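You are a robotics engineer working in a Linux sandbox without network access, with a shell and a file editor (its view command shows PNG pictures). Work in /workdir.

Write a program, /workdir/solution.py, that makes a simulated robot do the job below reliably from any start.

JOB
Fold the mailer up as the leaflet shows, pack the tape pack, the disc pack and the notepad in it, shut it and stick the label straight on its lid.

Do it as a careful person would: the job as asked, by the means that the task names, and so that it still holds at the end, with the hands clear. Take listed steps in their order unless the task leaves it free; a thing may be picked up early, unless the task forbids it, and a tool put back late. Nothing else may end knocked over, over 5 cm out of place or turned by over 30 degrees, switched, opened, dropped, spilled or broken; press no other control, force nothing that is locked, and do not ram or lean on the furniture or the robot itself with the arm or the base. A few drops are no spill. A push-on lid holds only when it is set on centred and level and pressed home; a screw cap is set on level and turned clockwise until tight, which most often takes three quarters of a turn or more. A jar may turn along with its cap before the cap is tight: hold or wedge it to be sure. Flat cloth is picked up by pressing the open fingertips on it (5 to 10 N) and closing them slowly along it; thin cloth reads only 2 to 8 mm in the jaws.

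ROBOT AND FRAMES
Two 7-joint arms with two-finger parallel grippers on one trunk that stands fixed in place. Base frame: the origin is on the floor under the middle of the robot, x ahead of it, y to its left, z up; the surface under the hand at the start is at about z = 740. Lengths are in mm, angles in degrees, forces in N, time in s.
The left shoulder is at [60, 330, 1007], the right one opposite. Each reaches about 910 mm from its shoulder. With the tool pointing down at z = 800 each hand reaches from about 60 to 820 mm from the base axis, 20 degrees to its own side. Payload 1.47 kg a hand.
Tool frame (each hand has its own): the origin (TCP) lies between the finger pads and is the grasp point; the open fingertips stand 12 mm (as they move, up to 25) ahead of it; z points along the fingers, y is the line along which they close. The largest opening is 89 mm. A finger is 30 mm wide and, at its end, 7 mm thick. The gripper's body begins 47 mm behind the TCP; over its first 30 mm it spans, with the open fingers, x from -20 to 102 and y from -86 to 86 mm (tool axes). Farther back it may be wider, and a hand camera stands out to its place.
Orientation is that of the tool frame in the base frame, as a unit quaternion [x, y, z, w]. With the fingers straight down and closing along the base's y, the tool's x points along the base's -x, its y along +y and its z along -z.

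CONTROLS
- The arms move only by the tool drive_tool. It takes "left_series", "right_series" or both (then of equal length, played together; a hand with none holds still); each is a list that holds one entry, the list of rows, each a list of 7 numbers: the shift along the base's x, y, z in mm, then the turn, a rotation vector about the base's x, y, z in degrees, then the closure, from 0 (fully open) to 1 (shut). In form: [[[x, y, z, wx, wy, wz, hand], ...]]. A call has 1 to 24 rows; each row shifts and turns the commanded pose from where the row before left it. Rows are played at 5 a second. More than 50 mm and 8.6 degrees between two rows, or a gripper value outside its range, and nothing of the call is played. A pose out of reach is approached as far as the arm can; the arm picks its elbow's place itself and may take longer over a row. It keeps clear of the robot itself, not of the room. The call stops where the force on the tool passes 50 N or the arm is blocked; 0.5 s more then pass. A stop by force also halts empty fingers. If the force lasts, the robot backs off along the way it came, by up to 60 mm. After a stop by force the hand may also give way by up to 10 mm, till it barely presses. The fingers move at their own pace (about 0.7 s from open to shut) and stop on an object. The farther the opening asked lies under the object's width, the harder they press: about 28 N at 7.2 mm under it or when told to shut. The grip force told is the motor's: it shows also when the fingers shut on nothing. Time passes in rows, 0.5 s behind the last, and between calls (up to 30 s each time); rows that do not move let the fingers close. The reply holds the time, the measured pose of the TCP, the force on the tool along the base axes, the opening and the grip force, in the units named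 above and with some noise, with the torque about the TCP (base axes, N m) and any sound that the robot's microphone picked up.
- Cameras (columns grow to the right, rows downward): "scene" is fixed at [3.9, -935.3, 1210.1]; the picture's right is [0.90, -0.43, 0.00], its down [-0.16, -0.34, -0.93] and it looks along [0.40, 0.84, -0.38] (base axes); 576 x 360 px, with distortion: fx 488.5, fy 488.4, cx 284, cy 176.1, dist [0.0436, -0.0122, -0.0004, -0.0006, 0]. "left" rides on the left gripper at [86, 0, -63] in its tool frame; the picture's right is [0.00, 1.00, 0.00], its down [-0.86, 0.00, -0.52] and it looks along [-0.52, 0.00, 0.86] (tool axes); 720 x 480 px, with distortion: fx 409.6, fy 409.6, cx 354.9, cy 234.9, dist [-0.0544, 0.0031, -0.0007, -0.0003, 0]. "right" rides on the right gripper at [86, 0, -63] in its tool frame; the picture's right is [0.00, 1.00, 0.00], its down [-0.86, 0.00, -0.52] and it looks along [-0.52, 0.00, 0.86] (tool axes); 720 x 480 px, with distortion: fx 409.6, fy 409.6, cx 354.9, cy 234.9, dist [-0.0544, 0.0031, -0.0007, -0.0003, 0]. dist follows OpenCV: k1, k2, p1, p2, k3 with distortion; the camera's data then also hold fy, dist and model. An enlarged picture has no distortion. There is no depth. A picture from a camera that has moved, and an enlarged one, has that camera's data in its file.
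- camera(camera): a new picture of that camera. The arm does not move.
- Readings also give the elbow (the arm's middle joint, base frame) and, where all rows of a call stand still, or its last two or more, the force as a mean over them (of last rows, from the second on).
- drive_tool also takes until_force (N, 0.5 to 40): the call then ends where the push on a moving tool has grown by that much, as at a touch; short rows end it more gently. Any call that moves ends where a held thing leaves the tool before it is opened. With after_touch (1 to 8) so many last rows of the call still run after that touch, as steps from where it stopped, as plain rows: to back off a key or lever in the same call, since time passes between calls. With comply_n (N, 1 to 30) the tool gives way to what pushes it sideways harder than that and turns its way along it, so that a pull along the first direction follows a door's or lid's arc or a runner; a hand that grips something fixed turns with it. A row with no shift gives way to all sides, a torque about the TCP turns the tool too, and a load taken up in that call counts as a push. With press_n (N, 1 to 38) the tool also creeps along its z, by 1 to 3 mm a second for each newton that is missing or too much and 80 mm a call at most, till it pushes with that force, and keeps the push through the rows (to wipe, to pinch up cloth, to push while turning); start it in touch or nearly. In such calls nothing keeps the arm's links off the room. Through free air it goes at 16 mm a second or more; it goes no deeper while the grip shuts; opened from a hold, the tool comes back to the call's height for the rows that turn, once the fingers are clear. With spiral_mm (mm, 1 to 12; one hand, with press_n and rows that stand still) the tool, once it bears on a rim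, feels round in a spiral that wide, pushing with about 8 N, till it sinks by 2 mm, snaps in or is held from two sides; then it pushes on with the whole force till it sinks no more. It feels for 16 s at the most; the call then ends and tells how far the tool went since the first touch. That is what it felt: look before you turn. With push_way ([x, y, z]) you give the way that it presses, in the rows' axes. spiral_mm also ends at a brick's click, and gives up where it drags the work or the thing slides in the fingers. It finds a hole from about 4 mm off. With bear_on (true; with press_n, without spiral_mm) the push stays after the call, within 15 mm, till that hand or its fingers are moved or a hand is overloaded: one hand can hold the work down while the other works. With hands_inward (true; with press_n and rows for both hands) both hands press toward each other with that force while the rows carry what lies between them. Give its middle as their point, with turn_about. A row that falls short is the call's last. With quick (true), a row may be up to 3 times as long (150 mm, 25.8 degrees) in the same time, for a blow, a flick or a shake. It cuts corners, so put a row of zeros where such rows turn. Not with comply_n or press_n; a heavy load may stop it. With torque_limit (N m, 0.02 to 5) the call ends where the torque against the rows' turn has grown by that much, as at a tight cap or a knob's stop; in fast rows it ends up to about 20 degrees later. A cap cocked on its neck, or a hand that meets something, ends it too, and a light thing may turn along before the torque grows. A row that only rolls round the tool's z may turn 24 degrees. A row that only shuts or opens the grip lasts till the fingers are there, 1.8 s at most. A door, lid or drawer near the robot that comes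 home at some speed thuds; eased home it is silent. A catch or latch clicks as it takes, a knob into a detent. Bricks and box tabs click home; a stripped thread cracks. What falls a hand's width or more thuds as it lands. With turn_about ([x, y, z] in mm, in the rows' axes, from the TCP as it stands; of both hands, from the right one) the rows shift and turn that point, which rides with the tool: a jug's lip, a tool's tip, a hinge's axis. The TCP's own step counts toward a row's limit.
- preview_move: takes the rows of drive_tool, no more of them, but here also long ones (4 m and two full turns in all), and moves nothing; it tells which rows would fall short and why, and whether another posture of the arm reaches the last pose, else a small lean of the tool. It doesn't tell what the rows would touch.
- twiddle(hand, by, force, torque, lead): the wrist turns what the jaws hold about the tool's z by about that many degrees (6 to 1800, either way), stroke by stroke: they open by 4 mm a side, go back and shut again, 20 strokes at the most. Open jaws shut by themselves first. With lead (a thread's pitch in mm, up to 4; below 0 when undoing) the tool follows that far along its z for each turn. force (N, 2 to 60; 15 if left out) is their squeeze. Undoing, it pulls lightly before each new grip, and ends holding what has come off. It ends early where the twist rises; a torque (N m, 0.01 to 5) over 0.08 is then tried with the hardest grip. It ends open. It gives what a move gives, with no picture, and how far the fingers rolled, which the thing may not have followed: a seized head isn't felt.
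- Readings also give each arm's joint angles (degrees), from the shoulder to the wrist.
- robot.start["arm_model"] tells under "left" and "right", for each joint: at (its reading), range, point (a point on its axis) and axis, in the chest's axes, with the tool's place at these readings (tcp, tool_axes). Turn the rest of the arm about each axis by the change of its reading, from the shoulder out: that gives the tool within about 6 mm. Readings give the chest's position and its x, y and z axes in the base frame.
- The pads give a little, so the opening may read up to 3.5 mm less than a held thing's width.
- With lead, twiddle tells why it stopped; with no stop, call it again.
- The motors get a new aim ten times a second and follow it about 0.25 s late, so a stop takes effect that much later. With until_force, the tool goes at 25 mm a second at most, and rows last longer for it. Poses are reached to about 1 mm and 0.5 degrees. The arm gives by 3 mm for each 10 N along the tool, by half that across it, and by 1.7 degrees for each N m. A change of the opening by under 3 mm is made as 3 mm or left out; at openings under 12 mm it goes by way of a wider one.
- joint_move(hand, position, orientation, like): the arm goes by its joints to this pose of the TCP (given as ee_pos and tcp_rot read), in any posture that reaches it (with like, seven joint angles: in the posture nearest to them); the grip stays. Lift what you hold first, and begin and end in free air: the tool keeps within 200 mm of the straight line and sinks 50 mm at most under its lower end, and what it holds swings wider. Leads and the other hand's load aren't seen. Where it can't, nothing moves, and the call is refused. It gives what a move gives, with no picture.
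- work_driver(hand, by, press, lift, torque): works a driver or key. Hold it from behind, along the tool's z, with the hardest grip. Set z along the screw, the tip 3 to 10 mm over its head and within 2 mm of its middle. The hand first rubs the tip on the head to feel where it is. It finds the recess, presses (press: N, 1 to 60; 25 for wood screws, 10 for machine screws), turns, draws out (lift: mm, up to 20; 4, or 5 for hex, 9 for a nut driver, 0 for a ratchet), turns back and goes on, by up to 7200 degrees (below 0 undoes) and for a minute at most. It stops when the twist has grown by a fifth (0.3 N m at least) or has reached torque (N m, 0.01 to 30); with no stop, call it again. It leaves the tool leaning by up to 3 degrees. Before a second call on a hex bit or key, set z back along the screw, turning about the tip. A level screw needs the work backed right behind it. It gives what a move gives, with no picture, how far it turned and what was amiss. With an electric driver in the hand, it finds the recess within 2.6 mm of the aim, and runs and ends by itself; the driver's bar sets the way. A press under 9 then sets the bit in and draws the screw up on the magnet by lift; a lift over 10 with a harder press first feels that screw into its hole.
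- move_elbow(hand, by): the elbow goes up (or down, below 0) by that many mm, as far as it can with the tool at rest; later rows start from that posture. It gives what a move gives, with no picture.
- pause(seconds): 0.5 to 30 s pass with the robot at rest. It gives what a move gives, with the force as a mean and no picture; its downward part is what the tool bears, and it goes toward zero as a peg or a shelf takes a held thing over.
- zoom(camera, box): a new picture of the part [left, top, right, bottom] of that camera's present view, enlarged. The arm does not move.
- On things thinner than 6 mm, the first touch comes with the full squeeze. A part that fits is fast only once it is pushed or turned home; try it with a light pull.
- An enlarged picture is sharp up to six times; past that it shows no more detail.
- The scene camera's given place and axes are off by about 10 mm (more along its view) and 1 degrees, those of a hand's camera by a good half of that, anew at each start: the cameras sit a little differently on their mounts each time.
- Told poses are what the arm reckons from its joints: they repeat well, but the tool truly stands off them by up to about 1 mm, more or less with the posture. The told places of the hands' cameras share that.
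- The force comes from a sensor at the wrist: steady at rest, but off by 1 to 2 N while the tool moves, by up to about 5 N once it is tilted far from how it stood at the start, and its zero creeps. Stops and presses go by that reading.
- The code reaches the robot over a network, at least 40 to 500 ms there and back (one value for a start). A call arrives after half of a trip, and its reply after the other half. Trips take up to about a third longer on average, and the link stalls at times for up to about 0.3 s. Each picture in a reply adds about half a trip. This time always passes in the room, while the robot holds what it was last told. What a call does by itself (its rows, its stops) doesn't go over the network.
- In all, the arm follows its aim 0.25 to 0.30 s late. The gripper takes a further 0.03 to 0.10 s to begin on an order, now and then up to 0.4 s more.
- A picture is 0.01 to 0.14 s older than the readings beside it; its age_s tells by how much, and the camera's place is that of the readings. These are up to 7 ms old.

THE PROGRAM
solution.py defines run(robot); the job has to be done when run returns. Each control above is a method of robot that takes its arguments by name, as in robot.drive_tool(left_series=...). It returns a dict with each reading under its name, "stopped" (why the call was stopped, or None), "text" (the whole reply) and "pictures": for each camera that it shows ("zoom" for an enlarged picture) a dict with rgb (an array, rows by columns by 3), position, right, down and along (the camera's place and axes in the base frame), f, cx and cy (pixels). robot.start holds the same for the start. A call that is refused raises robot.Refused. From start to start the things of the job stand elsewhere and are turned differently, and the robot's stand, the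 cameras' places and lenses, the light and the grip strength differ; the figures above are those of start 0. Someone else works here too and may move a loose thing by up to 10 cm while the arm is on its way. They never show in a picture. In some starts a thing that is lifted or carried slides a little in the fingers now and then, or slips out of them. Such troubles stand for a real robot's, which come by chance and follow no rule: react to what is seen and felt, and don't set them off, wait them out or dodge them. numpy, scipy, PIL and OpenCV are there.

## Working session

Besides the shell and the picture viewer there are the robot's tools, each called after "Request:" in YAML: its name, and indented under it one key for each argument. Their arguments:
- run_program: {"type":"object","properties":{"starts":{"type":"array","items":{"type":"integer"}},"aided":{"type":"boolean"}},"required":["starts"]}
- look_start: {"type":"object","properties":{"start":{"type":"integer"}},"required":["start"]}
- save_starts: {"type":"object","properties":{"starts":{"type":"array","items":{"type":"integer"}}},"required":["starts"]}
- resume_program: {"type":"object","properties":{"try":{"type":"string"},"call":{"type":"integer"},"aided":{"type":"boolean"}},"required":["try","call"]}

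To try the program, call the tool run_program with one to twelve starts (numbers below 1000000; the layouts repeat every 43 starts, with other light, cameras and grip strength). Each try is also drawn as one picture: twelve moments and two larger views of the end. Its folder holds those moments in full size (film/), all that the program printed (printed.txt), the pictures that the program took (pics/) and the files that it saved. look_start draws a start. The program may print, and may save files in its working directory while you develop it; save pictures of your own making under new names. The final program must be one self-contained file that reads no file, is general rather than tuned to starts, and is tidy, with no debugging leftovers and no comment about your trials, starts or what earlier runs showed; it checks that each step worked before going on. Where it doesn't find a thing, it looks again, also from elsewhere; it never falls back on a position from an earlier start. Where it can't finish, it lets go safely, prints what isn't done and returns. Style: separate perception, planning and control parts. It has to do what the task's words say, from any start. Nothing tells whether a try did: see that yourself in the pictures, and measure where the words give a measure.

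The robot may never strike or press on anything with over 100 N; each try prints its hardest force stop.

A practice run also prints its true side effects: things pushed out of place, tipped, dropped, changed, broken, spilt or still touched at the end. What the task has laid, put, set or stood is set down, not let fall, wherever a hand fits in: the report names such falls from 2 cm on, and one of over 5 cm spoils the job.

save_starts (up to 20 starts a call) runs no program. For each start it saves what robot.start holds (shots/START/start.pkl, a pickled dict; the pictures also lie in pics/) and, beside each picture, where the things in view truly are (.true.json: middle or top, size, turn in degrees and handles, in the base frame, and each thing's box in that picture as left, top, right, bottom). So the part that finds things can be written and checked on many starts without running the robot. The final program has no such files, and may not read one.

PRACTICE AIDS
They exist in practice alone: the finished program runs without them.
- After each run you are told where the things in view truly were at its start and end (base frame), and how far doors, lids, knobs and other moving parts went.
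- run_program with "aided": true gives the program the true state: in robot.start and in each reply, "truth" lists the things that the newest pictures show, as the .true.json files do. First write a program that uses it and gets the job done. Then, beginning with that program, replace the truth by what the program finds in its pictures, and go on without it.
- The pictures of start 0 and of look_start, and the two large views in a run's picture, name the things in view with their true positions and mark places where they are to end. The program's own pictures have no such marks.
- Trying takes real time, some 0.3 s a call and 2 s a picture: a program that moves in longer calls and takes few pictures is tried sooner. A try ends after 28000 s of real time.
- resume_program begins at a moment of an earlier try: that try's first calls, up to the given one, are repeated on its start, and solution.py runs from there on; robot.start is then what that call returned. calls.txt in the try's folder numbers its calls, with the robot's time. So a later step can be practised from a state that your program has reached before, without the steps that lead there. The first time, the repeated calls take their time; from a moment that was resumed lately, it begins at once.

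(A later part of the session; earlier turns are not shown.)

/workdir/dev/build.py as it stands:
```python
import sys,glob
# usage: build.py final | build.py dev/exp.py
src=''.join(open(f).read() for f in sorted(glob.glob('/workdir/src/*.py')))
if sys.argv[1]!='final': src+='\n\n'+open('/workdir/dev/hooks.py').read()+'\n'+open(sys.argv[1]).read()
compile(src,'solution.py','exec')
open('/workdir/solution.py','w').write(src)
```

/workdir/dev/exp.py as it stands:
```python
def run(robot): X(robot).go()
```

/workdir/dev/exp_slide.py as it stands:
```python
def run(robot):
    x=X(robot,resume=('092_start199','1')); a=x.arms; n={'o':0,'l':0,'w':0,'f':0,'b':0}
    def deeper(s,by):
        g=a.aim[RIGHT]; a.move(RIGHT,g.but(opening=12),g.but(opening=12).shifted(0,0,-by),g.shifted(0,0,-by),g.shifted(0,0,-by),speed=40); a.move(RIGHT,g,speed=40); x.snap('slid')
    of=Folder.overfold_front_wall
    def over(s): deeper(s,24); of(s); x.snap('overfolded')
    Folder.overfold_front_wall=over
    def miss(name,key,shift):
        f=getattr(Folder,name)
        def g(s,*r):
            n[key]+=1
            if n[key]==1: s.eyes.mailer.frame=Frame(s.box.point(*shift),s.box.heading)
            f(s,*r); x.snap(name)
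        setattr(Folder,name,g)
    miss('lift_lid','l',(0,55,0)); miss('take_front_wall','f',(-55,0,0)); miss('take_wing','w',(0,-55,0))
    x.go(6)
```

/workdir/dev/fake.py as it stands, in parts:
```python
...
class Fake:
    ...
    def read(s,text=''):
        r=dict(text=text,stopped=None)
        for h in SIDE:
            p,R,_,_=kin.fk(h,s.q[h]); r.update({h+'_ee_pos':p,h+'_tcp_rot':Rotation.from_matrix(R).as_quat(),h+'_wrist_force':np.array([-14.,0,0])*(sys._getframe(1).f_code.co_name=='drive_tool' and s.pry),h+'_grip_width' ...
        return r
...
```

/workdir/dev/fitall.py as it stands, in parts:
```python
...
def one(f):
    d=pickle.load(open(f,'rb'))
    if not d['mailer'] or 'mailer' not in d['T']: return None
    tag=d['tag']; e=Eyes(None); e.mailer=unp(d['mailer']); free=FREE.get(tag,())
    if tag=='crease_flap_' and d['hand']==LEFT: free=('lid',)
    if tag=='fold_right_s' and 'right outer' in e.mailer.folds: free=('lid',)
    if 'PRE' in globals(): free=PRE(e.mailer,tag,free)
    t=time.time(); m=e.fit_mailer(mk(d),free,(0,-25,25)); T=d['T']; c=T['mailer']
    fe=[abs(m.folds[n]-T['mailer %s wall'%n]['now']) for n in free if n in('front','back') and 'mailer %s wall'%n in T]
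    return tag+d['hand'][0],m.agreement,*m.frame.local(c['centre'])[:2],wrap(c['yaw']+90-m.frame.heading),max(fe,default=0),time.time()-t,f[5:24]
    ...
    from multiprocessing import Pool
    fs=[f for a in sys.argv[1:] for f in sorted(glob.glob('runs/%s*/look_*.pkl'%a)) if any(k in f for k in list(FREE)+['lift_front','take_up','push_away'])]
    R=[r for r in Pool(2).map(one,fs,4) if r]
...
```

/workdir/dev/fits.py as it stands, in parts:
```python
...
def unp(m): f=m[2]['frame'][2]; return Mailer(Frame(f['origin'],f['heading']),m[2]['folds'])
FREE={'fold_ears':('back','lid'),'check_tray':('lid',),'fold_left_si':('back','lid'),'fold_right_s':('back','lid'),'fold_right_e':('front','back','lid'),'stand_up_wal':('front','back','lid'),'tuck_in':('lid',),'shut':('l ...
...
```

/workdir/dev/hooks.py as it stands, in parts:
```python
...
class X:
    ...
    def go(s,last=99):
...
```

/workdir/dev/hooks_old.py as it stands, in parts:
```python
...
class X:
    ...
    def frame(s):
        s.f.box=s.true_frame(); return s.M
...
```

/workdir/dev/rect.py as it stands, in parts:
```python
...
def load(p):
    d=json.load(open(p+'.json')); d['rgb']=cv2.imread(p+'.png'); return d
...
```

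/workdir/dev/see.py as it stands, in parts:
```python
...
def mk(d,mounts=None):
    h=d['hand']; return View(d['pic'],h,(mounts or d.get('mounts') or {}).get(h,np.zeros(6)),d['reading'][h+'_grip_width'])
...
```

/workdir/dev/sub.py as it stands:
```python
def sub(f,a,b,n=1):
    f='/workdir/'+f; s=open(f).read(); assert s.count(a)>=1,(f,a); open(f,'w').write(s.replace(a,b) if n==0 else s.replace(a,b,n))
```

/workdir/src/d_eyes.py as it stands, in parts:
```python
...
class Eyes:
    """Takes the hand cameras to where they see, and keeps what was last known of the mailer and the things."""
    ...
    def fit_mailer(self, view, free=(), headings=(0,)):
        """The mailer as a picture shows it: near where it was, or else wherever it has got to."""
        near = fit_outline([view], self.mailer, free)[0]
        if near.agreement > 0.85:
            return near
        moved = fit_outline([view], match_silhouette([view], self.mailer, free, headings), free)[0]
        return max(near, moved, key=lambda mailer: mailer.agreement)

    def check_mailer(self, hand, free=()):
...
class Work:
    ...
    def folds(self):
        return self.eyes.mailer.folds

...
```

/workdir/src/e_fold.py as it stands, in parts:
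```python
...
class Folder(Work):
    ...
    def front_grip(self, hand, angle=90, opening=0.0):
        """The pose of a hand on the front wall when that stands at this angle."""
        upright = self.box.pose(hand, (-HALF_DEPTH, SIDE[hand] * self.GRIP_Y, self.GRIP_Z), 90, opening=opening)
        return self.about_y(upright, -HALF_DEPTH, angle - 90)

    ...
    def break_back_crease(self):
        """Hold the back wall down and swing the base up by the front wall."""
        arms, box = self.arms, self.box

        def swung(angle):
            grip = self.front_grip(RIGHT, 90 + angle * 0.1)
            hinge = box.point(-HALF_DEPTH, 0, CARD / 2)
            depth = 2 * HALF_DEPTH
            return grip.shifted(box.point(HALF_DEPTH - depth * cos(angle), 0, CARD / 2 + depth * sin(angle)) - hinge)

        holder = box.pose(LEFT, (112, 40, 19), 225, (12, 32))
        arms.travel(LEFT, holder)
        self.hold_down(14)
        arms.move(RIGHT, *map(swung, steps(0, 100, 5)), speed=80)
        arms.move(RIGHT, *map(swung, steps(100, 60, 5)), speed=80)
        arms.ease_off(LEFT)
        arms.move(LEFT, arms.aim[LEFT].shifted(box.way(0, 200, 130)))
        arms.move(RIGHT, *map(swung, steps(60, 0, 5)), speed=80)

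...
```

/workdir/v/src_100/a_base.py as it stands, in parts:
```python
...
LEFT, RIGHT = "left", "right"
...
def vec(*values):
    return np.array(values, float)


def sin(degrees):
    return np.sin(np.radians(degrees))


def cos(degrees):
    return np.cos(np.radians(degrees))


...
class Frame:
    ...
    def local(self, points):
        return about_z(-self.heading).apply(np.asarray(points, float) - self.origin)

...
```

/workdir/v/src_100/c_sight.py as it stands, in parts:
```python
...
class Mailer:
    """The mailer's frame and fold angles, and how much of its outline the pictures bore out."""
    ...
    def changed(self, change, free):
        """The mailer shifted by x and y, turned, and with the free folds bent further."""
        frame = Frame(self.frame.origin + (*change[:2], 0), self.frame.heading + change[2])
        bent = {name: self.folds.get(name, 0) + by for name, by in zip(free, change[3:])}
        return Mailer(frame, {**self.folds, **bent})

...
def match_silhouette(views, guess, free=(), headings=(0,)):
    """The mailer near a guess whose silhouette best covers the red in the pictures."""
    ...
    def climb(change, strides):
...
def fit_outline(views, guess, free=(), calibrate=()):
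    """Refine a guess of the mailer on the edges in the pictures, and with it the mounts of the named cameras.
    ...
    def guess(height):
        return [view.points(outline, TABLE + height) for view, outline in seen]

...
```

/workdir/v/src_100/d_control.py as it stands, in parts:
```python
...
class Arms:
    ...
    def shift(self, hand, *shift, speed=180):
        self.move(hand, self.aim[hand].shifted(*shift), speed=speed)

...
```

```bash
cd /workdir; sed -n 118,182p src/c_sight.py; cat dev/fits.py | cut -c1-250; ls runs/092_start199/look_* | xargs -n1 basename | tr '\n' ' '; nproc
```

```text
class Mailer:
    """The mailer's frame and fold angles, and how much of its outline the pictures bore out."""

    def __init__(self, frame, folds, agreement=0.0):
        self.frame, self.folds, self.agreement = frame, dict(folds), agreement

    def changed(self, change, free):
        """The mailer shifted by x and y, turned, and with the free folds bent further."""
        frame = Frame(self.frame.origin + (*change[:2], 0), self.frame.heading + change[2])
        bent = {name: self.folds.get(name, 0) + by for name, by in zip(free, change[3:])}
        return Mailer(frame, {**self.folds, **bent})

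    def placed(self, parts):
        """Points of each panel, given flat, in the base frame."""
        turn, placed = about_z(self.frame.heading).as_matrix(), placements(self.folds)
        return [points @ (turn @ placed[name][0]).T + turn @ placed[name][1] + self.frame.origin
                for name, points in parts.items()]

    def silhouette(self, view, mount=None, scale=1.0):
        """Where a picture would show the card's red faces. Its cut edges are not red."""
        drawn = np.zeros((int(view.rgb.shape[0] * scale), int(view.rgb.shape[1] * scale)), np.uint8)
        for faces in self.placed(CORNERS):
            face = view.pixels(faces[view.facing(faces[:, 0])], mount)
            cv2.fillPoly(drawn, [np.clip(((face + 0.5) * scale - 0.5) * 8, -1e5, 1e5).astype(np.int32)], 1, shift=3)
        return drawn


def match_silhouette(views, guess, free=(), headings=(0,)):
    """The mailer near a guess whose silhouette best covers the red in the pictures."""
    scale = 0.25
    shrunk = [[cv2.resize(mask.astype(np.float32), None, fx=scale, fy=scale, interpolation=cv2.INTER_AREA)
               for mask in (is_card(view.rgb) & (view.clear > 0), view.clear & (view.rgb.max(-1) > 55))]
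              for view in views]

    def cover(change):
        mailer = guess.changed(change, free)
        return sum(((2 * red - known) * mailer.silhouette(view, scale=scale)).sum()
                   for view, (red, known) in zip(views, shrunk))

    def climb(change, strides):
        best = cover(change)
        for stride in strides:
            for _ in range(8):
                before = best
                for step in np.diag([1, 1, 0.4] + [0.8] * len(free)) * stride:
                    for trial in (change + step, change - step):
                        if (score := cover(trial)) > best:
                            best, change = score, trial
                if best == before:
                    break
        return best, change

    starts = [climb(vec(0, 0, heading, *[0] * len(free)), (32, 16)) for heading in headings]
    return guess.changed(climb(max(starts, key=lambda start: start[0])[1], (8, 4, 2))[1], free)


def is_folded(view, mailer, panel):
    """Whether a panel covers the red in a picture better at the angle that it should have than unfolded."""
    gain = (2.0 * is_card(view.rgb) - (view.rgb.max(-1) > 55)) * view.clear
    unfolded = Mailer(mailer.frame, {**mailer.folds, panel: 0})
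    return (gain * mailer.silhouette(view)).sum() >= (gain * unfolded.silhouette(view)).sum()


exec(open('dev/see.py').read())
def unp(m): f=m[2]['frame'][2]; return Mailer(Frame(f['origin'],f['heading']),m[2]['folds'])
FREE={'fold_ears':('back','lid'),'check_tray':('lid',),'fold_left_si':('back','lid'),'fold_right_s':('back','lid'),'fold_right_e':('front','back','lid'),'stand_up_wal':('front','back','lid'),'tuck_in':('lid',),'shut':('lid',),'crease_flap_':('lid','f
def refit(f):
    d=pickle.load(open(f,'rb')); v=mk(d); e=Eyes(None); e.mailer=unp(d['mailer']); return d,v,e.fit_mailer(v,FREE.get(d['tag'],()),(0,-25,25))
if __name__=='__main__':
    ims=[]
    for a in sys.argv[1:]:
        r,n=a.split(':'); f=glob.glob(f'runs/{r}/look_{int(n):03d}_*')[0]; d,v,m=refit(f)
        im=draw(v,None,text='%s %.2f'%(a,m.agreement)); fa,ix,nm,ed=outline_edges(v,m,v.mount,4); P=v.pixels(np.concatenate(m.placed(RIMS),1)[fa,ix,0]); ok=abs((P*nm).sum(1)-ed)<2.5
        for p,o in zip(P,ok): cv2.circle(im,tuple(p.astype(int)),2,(0,255,0) if o else (255,0,0),-1)
        ims.append(im[:400,100:620]); print(a,{k[7:]:t['now'] for k,t in d['T'].items() if 'now' in t and abs(t['now'])>2},{k:round(x) for k,x in m.folds.items()})
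    sheet(ims,2,1.2)
look_004_take_stock.pkl look_006_take_stock.pkl look_009_take_stock.pkl look_012_take_stock.pkl look_016_take_stock.pkl look_020_take_stock.pkl look_023_take_stock.pkl look_027_take_stock.pkl look_031_take_stock.pkl look_038_lift_front_w.pkl look_040_lift_front_w.pkl look_042_lift_front_w.pkl look_062_take_up_fron.pkl look_075_take_up_back.pkl look_101_stand_up_wal.pkl look_110_fold_ears.pkl look_128_fold_ears.pkl look_134_fold_right_e.pkl look_143_fold_ears.pkl look_161_fold_ears.pkl look_174_fold_left_si.pkl look_192_fold_right_s.pkl look_217_check_tray.pkl look_220_pick.pkl look_222_pick.pkl look_233_pack_thing.pkl look_236_pack_thing.pkl look_240_pack_thing.pkl look_244_pack_thing.pkl look_248_pack_thing.pkl look_262_pack_thing.pkl look_265_pack_thing.pkl look_269_pack_thing.pkl look_273_pack_thing.pkl look_277_pack_thing.pkl look_296_check_tray.pkl look_299_pick.pkl look_301_pick.pkl look_316_check_tray.pkl look_319_pick.pkl look_321_pick.pkl look_336_check_tray.pkl look_338_check_tray.pkl look_378_crease_flap_.pkl look_397_tuck_in.pkl look_406_shut.pkl look_409_find.pkl look_413_approach.pkl look_426_fetch.pkl look_465_press_on.pkl 2
```

```bash
cd /workdir; cat > dev/fitmoved.py <<'E'
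import sys; __name__,main='x',__name__
exec(open('dev/fits.py').read())
__name__=main
import inspect
SRC=open('src/c_sight.py').read(); SRC=SRC[SRC.index('def match_silhouette'):SRC.index('def is_folded')]
def variant(k):
    s=SRC
    if k=='old': return s
    s=s.replace('def climb(change, strides):','def climb(change, strides, count=None):').replace('* len(free)) * stride','* len(free))[:count] * stride')
    a=s.index('    starts = [climb'); b=s.index('    return guess.changed(climb')
    new={'first':'    starts = [climb(climb(vec(0, 0, heading, *[0] * len(free)), (32, 16), 3)[1], (16,)) for heading in headings]\n',
         'both':'    starts = [climb(vec(0, 0, heading, *[0] * len(free)), (32, 16)) for heading in headings]\n    starts += [climb(climb(vec(0, 0, heading, *[0] * len(free)), (32, 16), 3)[1], (16,)) for heading in headings]\n'}[k]
    return s[:a]+new+s[b:]
def one(a):
    f,seed=a; d=pickle.load(open(f,'rb')); tag=d['tag']; free=FREE[tag]; T=d['T']; c=T['mailer']; rng=np.random.default_rng(seed); out=[]
    if tag=='crease_flap_' and d['hand']==LEFT: free=('lid',)
    an=rng.uniform(0,7); r=rng.uniform(25,80); ch=vec(r*np.cos(an),r*np.sin(an),rng.uniform(-10,10)); v=mk(d)
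    for k in sys.argv[2].split(','):
        if k!='src': exec(variant(k),globals())
        e=Eyes(None); e.mailer=unp(d['mailer']).changed(ch,())
        t=time.time(); m=e.fit_mailer(v,free,(0,-25,25))
        fe=[abs(m.folds[n]-T['mailer %s wall'%n]['now']) for n in free if n in('front','back') and 'mailer %s wall'%n in T]
        out.append((m.agreement,np.linalg.norm(m.frame.local(c['centre'])[:2]),max(fe,default=0),time.time()-t))
    return tag,out
if __name__=='__main__':
    from multiprocessing import Pool
    fs=[f for f in sorted(glob.glob('runs/%s*/look_*.pkl'%sys.argv[1])) if any(k in f for k in ('stand_up','fold_right_e','fold_left_si','tuck_in','crease_flap'))]
    R=Pool(2).map(one,[(f,i) for i,f in enumerate(fs)],2)
    for tag in sorted({r[0] for r in R}):
        A=np.array([r[1] for r in R if r[0]==tag])
        for j,k in enumerate(sys.argv[2].split(',')):
            B=A[:,j]; bad=(B[:,1]>7)|(B[:,2]>10)
            print('%-13s %-6s n%d bad %d (accepted %d) ag min %.2f  %.1fs'%(tag,k,len(B),bad.sum(),(bad&(B[:,0]>.6)).sum(),B[:,0].min(),B[:,3].mean()))
E
time OMP_NUM_THREADS=1 OPENBLAS_NUM_THREADS=1 timeout 500 python3 dev/fitmoved.py 092 old,first,both
```

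```text
crease_flap_  old    n12 bad 3 (accepted 0) ag min 0.34  0.4s
crease_flap_  first  n12 bad 0 (accepted 0) ag min 0.93  0.3s
crease_flap_  both   n12 bad 0 (accepted 0) ag min 0.93  0.5s
fold_left_si  old    n12 bad 0 (accepted 0) ag min 0.91  0.3s
fold_left_si  first  n12 bad 0 (accepted 0) ag min 0.91  0.3s
fold_left_si  both   n12 bad 0 (accepted 0) ag min 0.91  0.4s
fold_right_e  old    n12 bad 4 (accepted 3) ag min 0.37  0.3s
fold_right_e  first  n12 bad 3 (accepted 2) ag min 0.57  0.3s
fold_right_e  both   n12 bad 4 (accepted 3) ag min 0.57  0.4s
stand_up_wal  old    n12 bad 0 (accepted 0) ag min 0.94  0.5s
stand_up_wal  first  n12 bad 0 (accepted 0) ag min 0.94  0.4s
stand_up_wal  both   n12 bad 0 (accepted 0) ag min 0.94  0.6s
tuck_in       old    n12 bad 0 (accepted 0) ag min 0.91  0.3s
tuck_in       first  n12 bad 0 (accepted 0) ag min 0.91  0.4s
tuck_in       both   n12 bad 0 (accepted 0) ag min 0.91  0.4s
real	0m35.744s
user	1m0.217s
sys	0m0.626s
```

```bash
cd /workdir; OMP_NUM_THREADS=1 OPENBLAS_NUM_THREADS=1 timeout 250 python3 dev/fitall.py 092 > v/fit_old.txt; python3 - <<'E'
exec(open('dev/sub.py').read())
sub('src/c_sight.py','def climb(change, strides):','def climb(change, strides, count=None):')
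sub('src/c_sight.py','* len(free)) * stride','* len(free))[:count] * stride')
sub('src/c_sight.py','''    starts = [climb(vec(0, 0, heading, *[0] * len(free)), (32, 16)) for heading in headings]
''','''    # The place comes first, lest the folds be bent to make up for a shift.
    starts = [climb(climb(vec(0, 0, heading, *[0] * len(free)), (32, 16), 3)[1], (16,)) for heading in headings]
''')
E
OMP_NUM_THREADS=1 OPENBLAS_NUM_THREADS=1 timeout 250 python3 dev/fitall.py 092 > v/fit_new.txt; cut -c1-140 v/fit_old.txt; echo; cut -c1-140 v/fit_new.txt
cat > v/t.py <<'E'
import sys; __name__='x'
exec(open('dev/fits.py').read())
fs=sorted(glob.glob('runs/092*/look_*fold_right_e.pkl'))*2+glob.glob('runs/106*/look_141*')
for i,f in enumerate(fs):
    d=pickle.load(open(f,'rb')); rng=np.random.default_rng(i); an=rng.uniform(0,7); r=rng.uniform(25,80)*('092' in f); e=Eyes(None); e.mailer=unp(d['mailer']).changed(vec(r*np.cos(an),r*np.sin(an),0),())
    m=e.fit_mailer(mk(d),('front','back','lid'),(0,-25,25)); T=d['T']
    print(f[5:17],'%.2f'%m.agreement,m.frame.local(T['mailer']['centre'])[:2].round(),[round(m.folds[k]) for k in('front','back','lid')],[round(T['mailer '+k]['now']) for k in('front wall','back wall','lid')])
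E
python3 v/t.py
```

```text
check_trayl    n 60 ag min 0.95 mean 0.97 | err mean [-0.2  0.2] rms 1.7 max 2.3 | turn max 0.5 | fold rms 0.0 max 0.0 | 0.1s 092_start214/l
crease_flap_r  n 12 ag min 0.92 mean 0.96 | err mean [ 0.  -0.5] rms 1.2 max 2.2 | turn max 0.5 | fold rms 0.0 max 0.0 | 0.1s 092_start183/l
fold_earsl     n 24 ag min 0.87 mean 0.89 | err mean [-0.4  0.1] rms 1.6 max 2.7 | turn max 0.7 | fold rms 0.4 max 0.8 | 0.1s 092_start204/l
fold_earsr     n 24 ag min 0.85 mean 0.90 | err mean [ 0.4 -0.1] rms 1.3 max 2.3 | turn max 0.5 | fold rms 0.3 max 0.7 | 0.1s 092_start181/l
fold_left_sir  n 12 ag min 0.91 mean 0.95 | err mean [ 0.3 -0.5] rms 1.1 max 1.8 | turn max 0.6 | fold rms 0.4 max 0.8 | 0.1s 092_start200/l
fold_right_er  n 12 ag min 0.98 mean 0.99 | err mean [ 0.1 -0.6] rms 1.3 max 2.3 | turn max 0.8 | fold rms 0.3 max 0.7 | 0.1s 092_start181/l
fold_right_sr  n 12 ag min 0.84 mean 0.88 | err mean [ 1. -0.] rms 1.5 max 2.9 | turn max 0.4 | fold rms 0.9 max 1.3 | 0.1s 092_start172/loo
lift_front_wr  n 37 ag min 0.83 mean 0.99 | err mean [-1.5  0.4] rms 2.6 max 6.1 | turn max 0.5 | fold rms 0.0 max 0.0 | 0.1s 092_start181/l
push_awayl     n  4 ag min 1.00 mean 1.00 | err mean [-0.  -0.7] rms 1.1 max 1.6 | turn max 0.2 | fold rms 0.0 max 0.0 | 0.0s 092_start181/l
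shutr          n 12 ag min 0.99 mean 1.00 | err mean [ 0.7 -0.6] rms 1.5 max 1.9 | turn max 0.5 | fold rms 0.0 max 0.0 | 0.1s 092_start199/l
stand_up_wall  n 12 ag min 0.94 mean 0.99 | err mean [-0.5 -0.3] rms 1.8 max 2.6 | turn max 0.5 | fold rms 0.4 max 0.8 | 0.1s 092_start204/l
take_up_backl  n 12 ag min 0.73 mean 0.78 | err mean [-0.4 -0.7] rms 2.0 max 3.9 | turn max 0.5 | fold rms 0.0 max 0.0 | 0.2s 092_start204/l
take_up_fronl  n 12 ag min 0.83 mean 0.85 | err mean [-0.4 -0.1] rms 1.8 max 3.2 | turn max 0.5 | fold rms 0.0 max 0.0 | 0.2s 092_start172/l
tuck_inr       n 12 ag min 0.92 mean 0.96 | err mean [ 1.7 -0.7] rms 2.3 max 3.2 | turn max 0.5 | fold rms 0.0 max 0.0 | 0.1s 092_start183/l

check_trayl    n 60 ag min 0.95 mean 0.97 | err mean [-0.2  0.2] rms 1.7 max 2.3 | turn max 0.5 | fold rms 0.0 max 0.0 | 0.1s 092_start214/l
crease_flap_r  n 12 ag min 0.92 mean 0.96 | err mean [ 0.  -0.5] rms 1.2 max 2.2 | turn max 0.5 | fold rms 0.0 max 0.0 | 0.1s 092_start183/l
fold_earsl     n 24 ag min 0.87 mean 0.89 | err mean [-0.4  0.1] rms 1.6 max 2.7 | turn max 0.7 | fold rms 0.4 max 0.8 | 0.1s 092_start204/l
fold_earsr     n 24 ag min 0.85 mean 0.90 | err mean [ 0.4 -0.1] rms 1.3 max 2.3 | turn max 0.5 | fold rms 0.3 max 0.7 | 0.1s 092_start181/l
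fold_left_sir  n 12 ag min 0.91 mean 0.95 | err mean [ 0.3 -0.5] rms 1.1 max 1.8 | turn max 0.6 | fold rms 0.4 max 0.8 | 0.1s 092_start200/l
fold_right_er  n 12 ag min 0.98 mean 0.99 | err mean [ 0.1 -0.6] rms 1.3 max 2.3 | turn max 0.8 | fold rms 0.3 max 0.7 | 0.1s 092_start181/l
fold_right_sr  n 12 ag min 0.84 mean 0.88 | err mean [ 1. -0.] rms 1.5 max 2.9 | turn max 0.4 | fold rms 0.9 max 1.3 | 0.1s 092_start172/loo
lift_front_wr  n 37 ag min 0.83 mean 0.99 | err mean [-1.5  0.4] rms 2.6 max 6.1 | turn max 0.5 | fold rms 0.0 max 0.0 | 0.1s 092_start181/l
push_awayl     n  4 ag min 1.00 mean 1.00 | err mean [-0.  -0.7] rms 1.1 max 1.6 | turn max 0.2 | fold rms 0.0 max 0.0 | 0.0s 092_start181/l
shutr          n 12 ag min 0.99 mean 1.00 | err mean [ 0.7 -0.6] rms 1.5 max 1.9 | turn max 0.5 | fold rms 0.0 max 0.0 | 0.0s 092_start199/l
stand_up_wall  n 12 ag min 0.94 mean 0.99 | err mean [-0.5 -0.3] rms 1.8 max 2.6 | turn max 0.5 | fold rms 0.4 max 0.8 | 0.1s 092_start204/l
take_up_backl  n 12 ag min 0.73 mean 0.78 | err mean [-0.4 -0.7] rms 2.0 max 3.9 | turn max 0.5 | fold rms 0.0 max 0.0 | 0.2s 092_start204/l
take_up_fronl  n 12 ag min 0.83 mean 0.85 | err mean [-0.4 -0.1] rms 1.8 max 3.2 | turn max 0.5 | fold rms 0.0 max 0.0 | 0.2s 092_start172/l
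tuck_inr       n 12 ag min 0.92 mean 0.96 | err mean [ 1.7 -0.7] rms 2.3 max 3.2 | turn max 0.5 | fold rms 0.0 max 0.0 | 0.1s 092_start183/l
092_start172 0.99 [0. 1.] [87, 72, 0] [87, 72, 0]
092_start181 0.98 [-0. -2.] [87, 75, -1] [87, 74, 0]
092_start183 0.99 [-1. -1.] [87, 74, -1] [87, 74, 0]
092_start197 1.00 [ 0. -1.] [87, 75, 0] [87, 75, 1]
092_start199 0.99 [ 1. -0.] [87, 74, 0] [87, 74, 0]
092_start200 0.72 [ 2. -1.] [166, 72, 0] [87, 73, 0]
092_start201 1.00 [ 0. -1.] [87, 74, -1] [87, 74, 0]
092_start204 1.00 [0. 0.] [87, 74, 0] [87, 74, 1]
092_start206 0.98 [ 1. -1.] [87, 76, 0] [87, 76, 1]
092_start210 0.71 [-0.  0.] [160, 74, 0] [87, 74, 0]
092_start213 0.99 [ 1. -0.] [87, 77, 0] [87, 76, 0]
092_start214 0.99 [-2.  0.] [87, 72, -1] [87, 72, -1]
092_start172 0.99 [0. 1.] [87, 72, 0] [87, 72, 0]
092_start181 0.98 [-0. -2.] [87, 75, -1] [87, 74, 0]
092_start183 0.68 [-1. -2.] [137, 74, -1] [87, 74, 0]
092_start197 1.00 [ 0. -1.] [87, 75, 0] [87, 75, 1]
092_start199 0.99 [ 1. -0.] [87, 74, 0] [87, 74, 0]
092_start200 0.99 [ 2. -1.] [87, 72, 0] [87, 73, 0]
092_start201 1.00 [-0. -1.] [87, 74, -1] [87, 74, 0]
092_start204 1.00 [0. 0.] [87, 74, 0] [87, 74, 1]
092_start206 0.98 [ 1. -1.] [87, 76, 0] [87, 76, 1]
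092_start210 1.00 [-0.  0.] [87, 74, 0] [87, 74, 0]
092_start213 0.99 [ 1. -0.] [87, 77, 0] [87, 76, 0]
092_start214 0.99 [-2.  0.] [87, 72, -1] [87, 72, -1]
106_start199 0.64 [5. 1.] [142, 76, 8] [86, 83, 1]
```

```bash
cd /workdir; python3 - <<'E'
exec(open('dev/sub.py').read())
sub('src/d_eyes.py','''        moved = fit_outline([view], match_silhouette([view], self.mailer, free, headings), free)[0]
        return max(near, moved, key=lambda mailer: mailer.agreement)
''','''        moved = match_silhouette([view], self.mailer, free, headings)
        others = [fit_outline([view], Mailer(moved.frame, folds), free)[0] for folds in (moved.folds, self.mailer.folds)]
        return max(near, *others, key=lambda mailer: mailer.agreement)
''')
E
awk 'length>120' src/*.py
export OMP_NUM_THREADS=1 OPENBLAS_NUM_THREADS=1; python3 v/t.py | awk '{printf "%s %s | ", $2, $(NF-5)}'; echo; timeout 200 python3 dev/fitmoved.py 092 src;  timeout 200 python3 dev/fitmoved.py 083 src; timeout 250 python3 dev/fitall.py 092 083 | cut -c1-125
```

```text
        others = [fit_outline([view], Mailer(moved.frame, folds), free)[0] for folds in (moved.folds, self.mailer.folds)]
0.99 [87, | 0.98 [87, | 0.99 [87, | 1.00 [87, | 0.99 [87, | 0.99 [87, | 1.00 [87, | 1.00 [87, | 0.99 [87, | 1.00 [87, | 0.99 [87, | 0.99 [87, | 0.99 [87, | 0.98 [87, | 0.99 [87, | 1.00 [87, | 0.99 [87, | 0.99 [87, | 1.00 [87, | 1.00 [87, | 0.99 [87, | 1.00 [87, | 0.99 [87, | 0.99 [87, | 0.99 [86, | 
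crease_flap_  src    n12 bad 0 (accepted 0) ag min 0.93  0.4s
fold_left_si  src    n12 bad 0 (accepted 0) ag min 0.91  0.3s
fold_right_e  src    n12 bad 0 (accepted 0) ag min 0.98  0.3s
stand_up_wal  src    n12 bad 0 (accepted 0) ag min 0.95  0.4s
tuck_in       src    n12 bad 0 (accepted 0) ag min 0.94  0.3s
fold_left_si  src    n12 bad 0 (accepted 0) ag min 0.91  0.3s
fold_right_e  src    n12 bad 0 (accepted 0) ag min 0.96  0.4s
stand_up_wal  src    n12 bad 0 (accepted 0) ag min 0.99  0.5s
tuck_in       src    n24 bad 0 (accepted 0) ag min 0.89  0.4s
check_trayl    n122 ag min 0.95 mean 0.98 | err mean [-0.   0.1] rms 1.7 max 3.9 | turn max 0.8 | fold rms 0.0 max 0.0 | 0.1s
crease_flap_r  n 12 ag min 0.92 mean 0.96 | err mean [ 0.  -0.5] rms 1.2 max 2.2 | turn max 0.5 | fold rms 0.0 max 0.0 | 0.1s
fold_earsl     n 36 ag min 0.87 mean 0.89 | err mean [-0.1 -0.1] rms 1.7 max 4.3 | turn max 0.7 | fold rms 0.5 max 1.0 | 0.1s
fold_earsr     n 36 ag min 0.85 mean 0.89 | err mean [ 0.2 -0.1] rms 1.2 max 2.3 | turn max 0.5 | fold rms 0.4 max 0.9 | 0.1s
fold_left_sir  n 24 ag min 0.91 mean 0.94 | err mean [-0.1 -0.6] rms 1.3 max 2.2 | turn max 0.7 | fold rms 0.3 max 0.8 | 0.1s
fold_right_er  n 24 ag min 0.96 mean 0.99 | err mean [-0.3 -0.7] rms 1.5 max 2.5 | turn max 0.8 | fold rms 0.3 max 0.7 | 0.1s
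fold_right_sr  n 24 ag min 0.84 mean 0.88 | err mean [0.6 0.2] rms 1.3 max 2.9 | turn max 0.5 | fold rms 0.9 max 1.4 | 0.1s 0
lift_front_wr  n 75 ag min 0.62 mean 0.98 | err mean [-1.2  0.3] rms 2.3 max 6.1 | turn max 0.7 | fold rms 0.0 max 0.0 | 0.1s
push_awayl     n  8 ag min 0.99 mean 1.00 | err mean [-0.2 -1.1] rms 1.4 max 2.0 | turn max 0.6 | fold rms 0.0 max 0.0 | 0.0s
shutr          n 24 ag min 0.99 mean 0.99 | err mean [ 0.3 -0.7] rms 1.5 max 2.4 | turn max 0.5 | fold rms 0.0 max 0.0 | 0.0s
stand_up_wall  n 24 ag min 0.94 mean 0.99 | err mean [-0.2 -0.5] rms 1.8 max 3.5 | turn max 0.8 | fold rms 0.3 max 0.8 | 0.1s
take_up_backl  n 12 ag min 0.73 mean 0.78 | err mean [-0.4 -0.7] rms 2.0 max 3.9 | turn max 0.5 | fold rms 0.0 max 0.0 | 0.2s
take_up_fronl  n 24 ag min 0.68 mean 0.84 | err mean [-0.1 -0.5] rms 2.0 max 3.8 | turn max 0.6 | fold rms 0.0 max 0.0 | 0.1s
tuck_inr       n 36 ag min 0.88 mean 0.95 | err mean [ 0.7 -0.8] rms 1.9 max 3.2 | turn max 0.7 | fold rms 0.0 max 0.0 | 0.1s
```

```bash
cd /workdir; python3 - <<'E'
exec(open('dev/sub.py').read())
sub('src/d_eyes.py','''        others = [fit_outline([view], Mailer(moved.frame, folds), free)[0] for folds in (moved.folds, self.mailer.folds)]
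''','''        others = [fit_outline([view], guess, free)[0] for guess in (moved, Mailer(moved.frame, self.mailer.folds))]
''')
sub('dev/exp_slide.py',"'092_start199','1'","'092_start199','2'")
sub('dev/exp_slide.py',"x.go(6)","x.go(5)")
E
awk 'length>120' src/*.py; python3 dev/build.py dev/exp_slide.py
```

```text
(no output)
```

Request:
resume_program:
  try: "092_start199"
  call: 101
  aided: true

```text
start 199: the program ran to its end; ended at 404 s after 111 calls; force stops 0; side effects: parcel left side is still touched; parcel left inner is still touched; picture: runs/107_start199/film.png
truly, at the start (base frame, mm): mailer middle [374.0, -43.0, 741.0], turned -83.0 degrees; mailer inside top [378.0, -43.0, 743.0], turned -83.0 degrees; disc pack middle [405.0, 340.0, 756.0], turned -93.0 degrees; notepad middle [505.0, 341.0, 756.0], turned -84.0 degrees; label middle [342.0, -416.0, 815.0], turned -77.0 degrees; mailer right back ear middle [485.0, -158.0, 741.0], turned to 0.0 degrees (shut 90.0, open 0.0); goods board middle [405.0, 340.0, 744.0], turned -89.0 degrees; mailer right outer wall middle [390.0, -182.0, 741.0], turned to 0.0 degrees (shut 90.0, open 0.0); mailer back wall middle [471.0, -31.0, 741.0], turned to -0.0 degrees (shut 90.0, open 0.0); mailer right wall top middle [395.0, -222.0, 741.0], turned to 0.0 degrees (shut 90.0, open 0.0); mailer right lid wing middle [581.0, -138.0, 741.0], turned to 0.0 degrees (shut 90.0, open 0.0); mailer right inner wall middle [400.0, -261.0, 741.0], turned to 0.0 degrees (shut 90.0, open 0.0); mailer left inner wall middle [347.0, 174.0, 741.0], turned to 0.0 degrees (shut 90.0, open 0.0); mailer lid middle [567.0, -20.0, 741.0], turned to -0.0 degrees (shut 90.0, open 0.0);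 mailer right front ear middle [293.0, -181.0, 741.0], turned to -0.0 degrees (shut 90.0, open 0.0); mailer left back ear middle [454.0, 95.0, 741.0], turned to 0.0 degrees (shut 90.0, open 0.0)
truly, at the end (base frame, mm): mailer middle [449.0, -65.0, 742.0], turned -90.0 degrees; tape pack middle [305.0, 338.0, 756.0], turned -86.0 degrees; mailer inside top [453.0, -65.0, 743.0], turned -90.0 degrees; disc pack middle [405.0, 340.0, 756.0], turned -93.0 degrees; notepad middle [505.0, 341.0, 756.0], turned -84.0 degrees; label middle [342.0, -416.0, 815.0], turned -77.0 degrees; mailer left inner wall middle [448.0, 32.0, 778.0], turned to 89.3 degrees (shut 90.0, open 0.0); mailer left outer wall middle [448.0, 38.0, 778.0], turned to 90.0 degrees (shut 90.0, open 0.0); mailer left front ear middle [413.0, 35.0, 778.0], turned to 89.6 degrees (shut 90.0, open 0.0); mailer left wall top middle [448.0, 35.0, 814.0], turned to 91.1 degrees (shut 90.0, open 0.0); mailer left back ear middle [483.0, 35.0, 777.0], turned to 89.6 degrees (shut 90.0, open 0.0); mailer right lid wing middle [512.0, -184.0, 875.0], turned to 0.1 degrees (shut 90.0, open 0.0); mailer front wall middle [386.0, -65.0, 778.0], turned to 88.0 degrees (shut 90.0, open 0.0); mailer left lid wing middle [511.0, 55.0, 875.0], turned to 0.8 degrees (shut 90.0, open 0.0); mailer back wall middle [511.0, -65.0, 778.0], turned to 88.9 degrees (shut 90.0, open 0.0); mailer lid middle [512.0, -65.0, 874.0], turned to 1.3 degrees (shut 90.0, open 0.0)
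truly, parts that move: mailer right back ear turns from 90 (shut) to 0 (open) degrees: 0 at the start, -6.6 to 146.7 on the way, 82.8 at the end; mailer right outer wall turns from 90 (shut) to 0 (open) degrees: 0 at the start, 0 to 0.6 on the way, 0.5 at the end; mailer back wall turns from 90 (shut) to 0 (open) degrees: -0 at the start, -0 to 144.6 on the way, 88.9 at the end; mailer right wall top turns from 90 (shut) to 0 (open) degrees: 0 at the start, 0 to 0.1 on the way, 0.1 at the end; mailer right lid wing turns from 90 (shut) to 0 (open) degrees: 0 at the start, -0.3 to 0.2 on the way, 0.1 at the end; mailer right inner wall turns from 90 (shut) to 0 (open) degrees: 0 at the start, 0 to 0.1 on the way, 0.1 at the end; mailer left inner wall turns from 90 (shut) to 0 (open) degrees: 0 at the start, 0 to 107.9 on the way, 89.3 at the end; mailer lid turns from 90 (shut) to 0 (open) degrees: -0 at the start, -0.9 to 10.6 on the way, 1.3 at the end
DONE 5
```

```bash
cd /workdir; grep -E "RETRY|SEE|take_wing|take_front|>>" runs/107_start199/log.txt | sed -E 's/ E\([-0-9,]*\)//g' | cut -c1-150
python3 dev/build.py final; rm -rf v/src_108; cp -r src v/src_108; cp solution.py v/solution_108.py; wc solution.py; python3 -m pyflakes solution.py 2>&1 | head; grep -n "truth\|open(\|pickle" solution.py; python3 -c "print([(n,n%43) for n in range(606,620)])"
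```

```text
102 take_front_w* L(-70,85,320)F(-1,0,-1)w88.8g0J(31,-31,11,133,21,63,123) B=82 F=86 lBE=-7 lFE=-18 rFE=-18 M(53,0,1) -0 t0
103 take_front_w L(-69,81,127)F(0,0,0)w44.0g0J(34,-18,15,154,31,31,112)  
104 take_front_w L(-66,65,84)F(0,0,0)w44.0g0J(37,-8,16,153,38,20,107)  
105 take_front_w L(-64,50,42)F(0,0,0)w0.0g22J(38,2,17,151,44,12,102) rBE=-7 
106 take_front_w L(-64,50,40)F(0,0,0)w0.0g22J(38,3,17,151,45,12,102)  
106 RETRY left the left hand has no hold of the front wall
113 SEE insist ag 0.99 err [-1.4 -0.2] -0.2 moved 55,0 front 86/86 back 82/82 lid 0/0
115 take_front_w* L(-70,84,321)F(0,0,-1)w88.8g0J(26,-23,12,127,21,62,118)  
116 take_front_w L(-69,81,125)F(0,0,0)w44.0g0J(28,-10,14,146,31,31,106)  
117 take_front_w L(-67,65,85)F(0,0,0)w44.0g0J(30,-1,16,146,34,23,104)  
118 take_front_w L(-64,50,42)F(0,0,0)w2.8g24J(31,8,17,144,37,15,101)  M(0,0,2) -0 t0
119 take_front_w L(-63,50,42)F(-1,0,4)w2.8g25J(31,8,17,144,37,15,101)  M(1,0,2) -0 t0
124 SEE fold_ears ag 0.91 err [ 0.4 -0.2] 0.2 moved 0,-1 back 79/80 lid 1/0
142 SEE fold_ears ag 0.90 err [ 0.1 -0.2] 0.1 moved 0,2 back 74/74 lid 0/0
148 SEE fold_right_e ag 1.00 err [ 0.1 -0.5] 0.2 moved 0,0 front 87/87 back 74/74 lid -0/0
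149 take_front_w* R(-69,-85,321)F(0,0,0)w88.4g0J(9,-30,10,131,25,70,102)  
150 take_front_w R(-69,-81,126)F(0,1,0)w43.6g0J(12,-18,14,152,34,39,90)  
151 take_front_w R(-66,-65,85)F(0,0,0)w43.6g0J(15,-10,16,153,40,29,86)  
152 take_front_w R(-64,-50,43)F(-1,0,4)w2.8g25J(17,0,17,151,47,21,81)  
153 take_front_w R(-64,-51,43)F(-2,-2,7)w2.8g25J(17,0,17,151,46,21,81)  M(0,-1,2) 0 t0
158 SEE fold_ears ag 0.89 err [-1.7  0.5] -0.1 moved 2,0 back 73/73 lid -0/-0
176 SEE fold_ears ag 0.88 err [-1.4  0.9] -0.3 moved 0,-1 back 74/74 lid -1/-0
189 SEE fold_left_si ag 0.93 err [ 0.1 -0.5] 0.5 moved -3,2 back 72/71 lid -1/-0
190 take_wing R(117,-175,167)F(0,0,0)w70.4g0J(-14,32,-6,93,48,94,66)  M(0,54,1) 1 t0
191 take_wing R(61,-118,134)F(0,0,0)w0.0g22J(-10,15,-4,123,57,73,43) lBE=90 
191 RETRY right the right hand has no hold of the lid
198 SEE insist ag 0.99 err [-0.3 -0.1] 0.5 moved 0,55 back 72/72 lid -1/-0
200 take_wing R(115,-174,166)F(0,1,-1)w69.6g0J(-21,29,11,98,45,85,71)  
201 take_wing R(62,-119,136)F(0,0,2)w3.2g25J(-20,13,14,126,59,66,46) B=88 Lid=2 M(0,1,2) -0 t0
   >> 206 heard: click, click
  2093  12037 102579 solution.py
python3.13: No module named pyflakes
[(606, 4), (607, 5), (608, 6), (609, 7), (610, 8), (611, 9), (612, 10), (613, 11), (614, 12), (615, 13), (616, 14), (617, 15), (618, 16), (619, 17)]
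```

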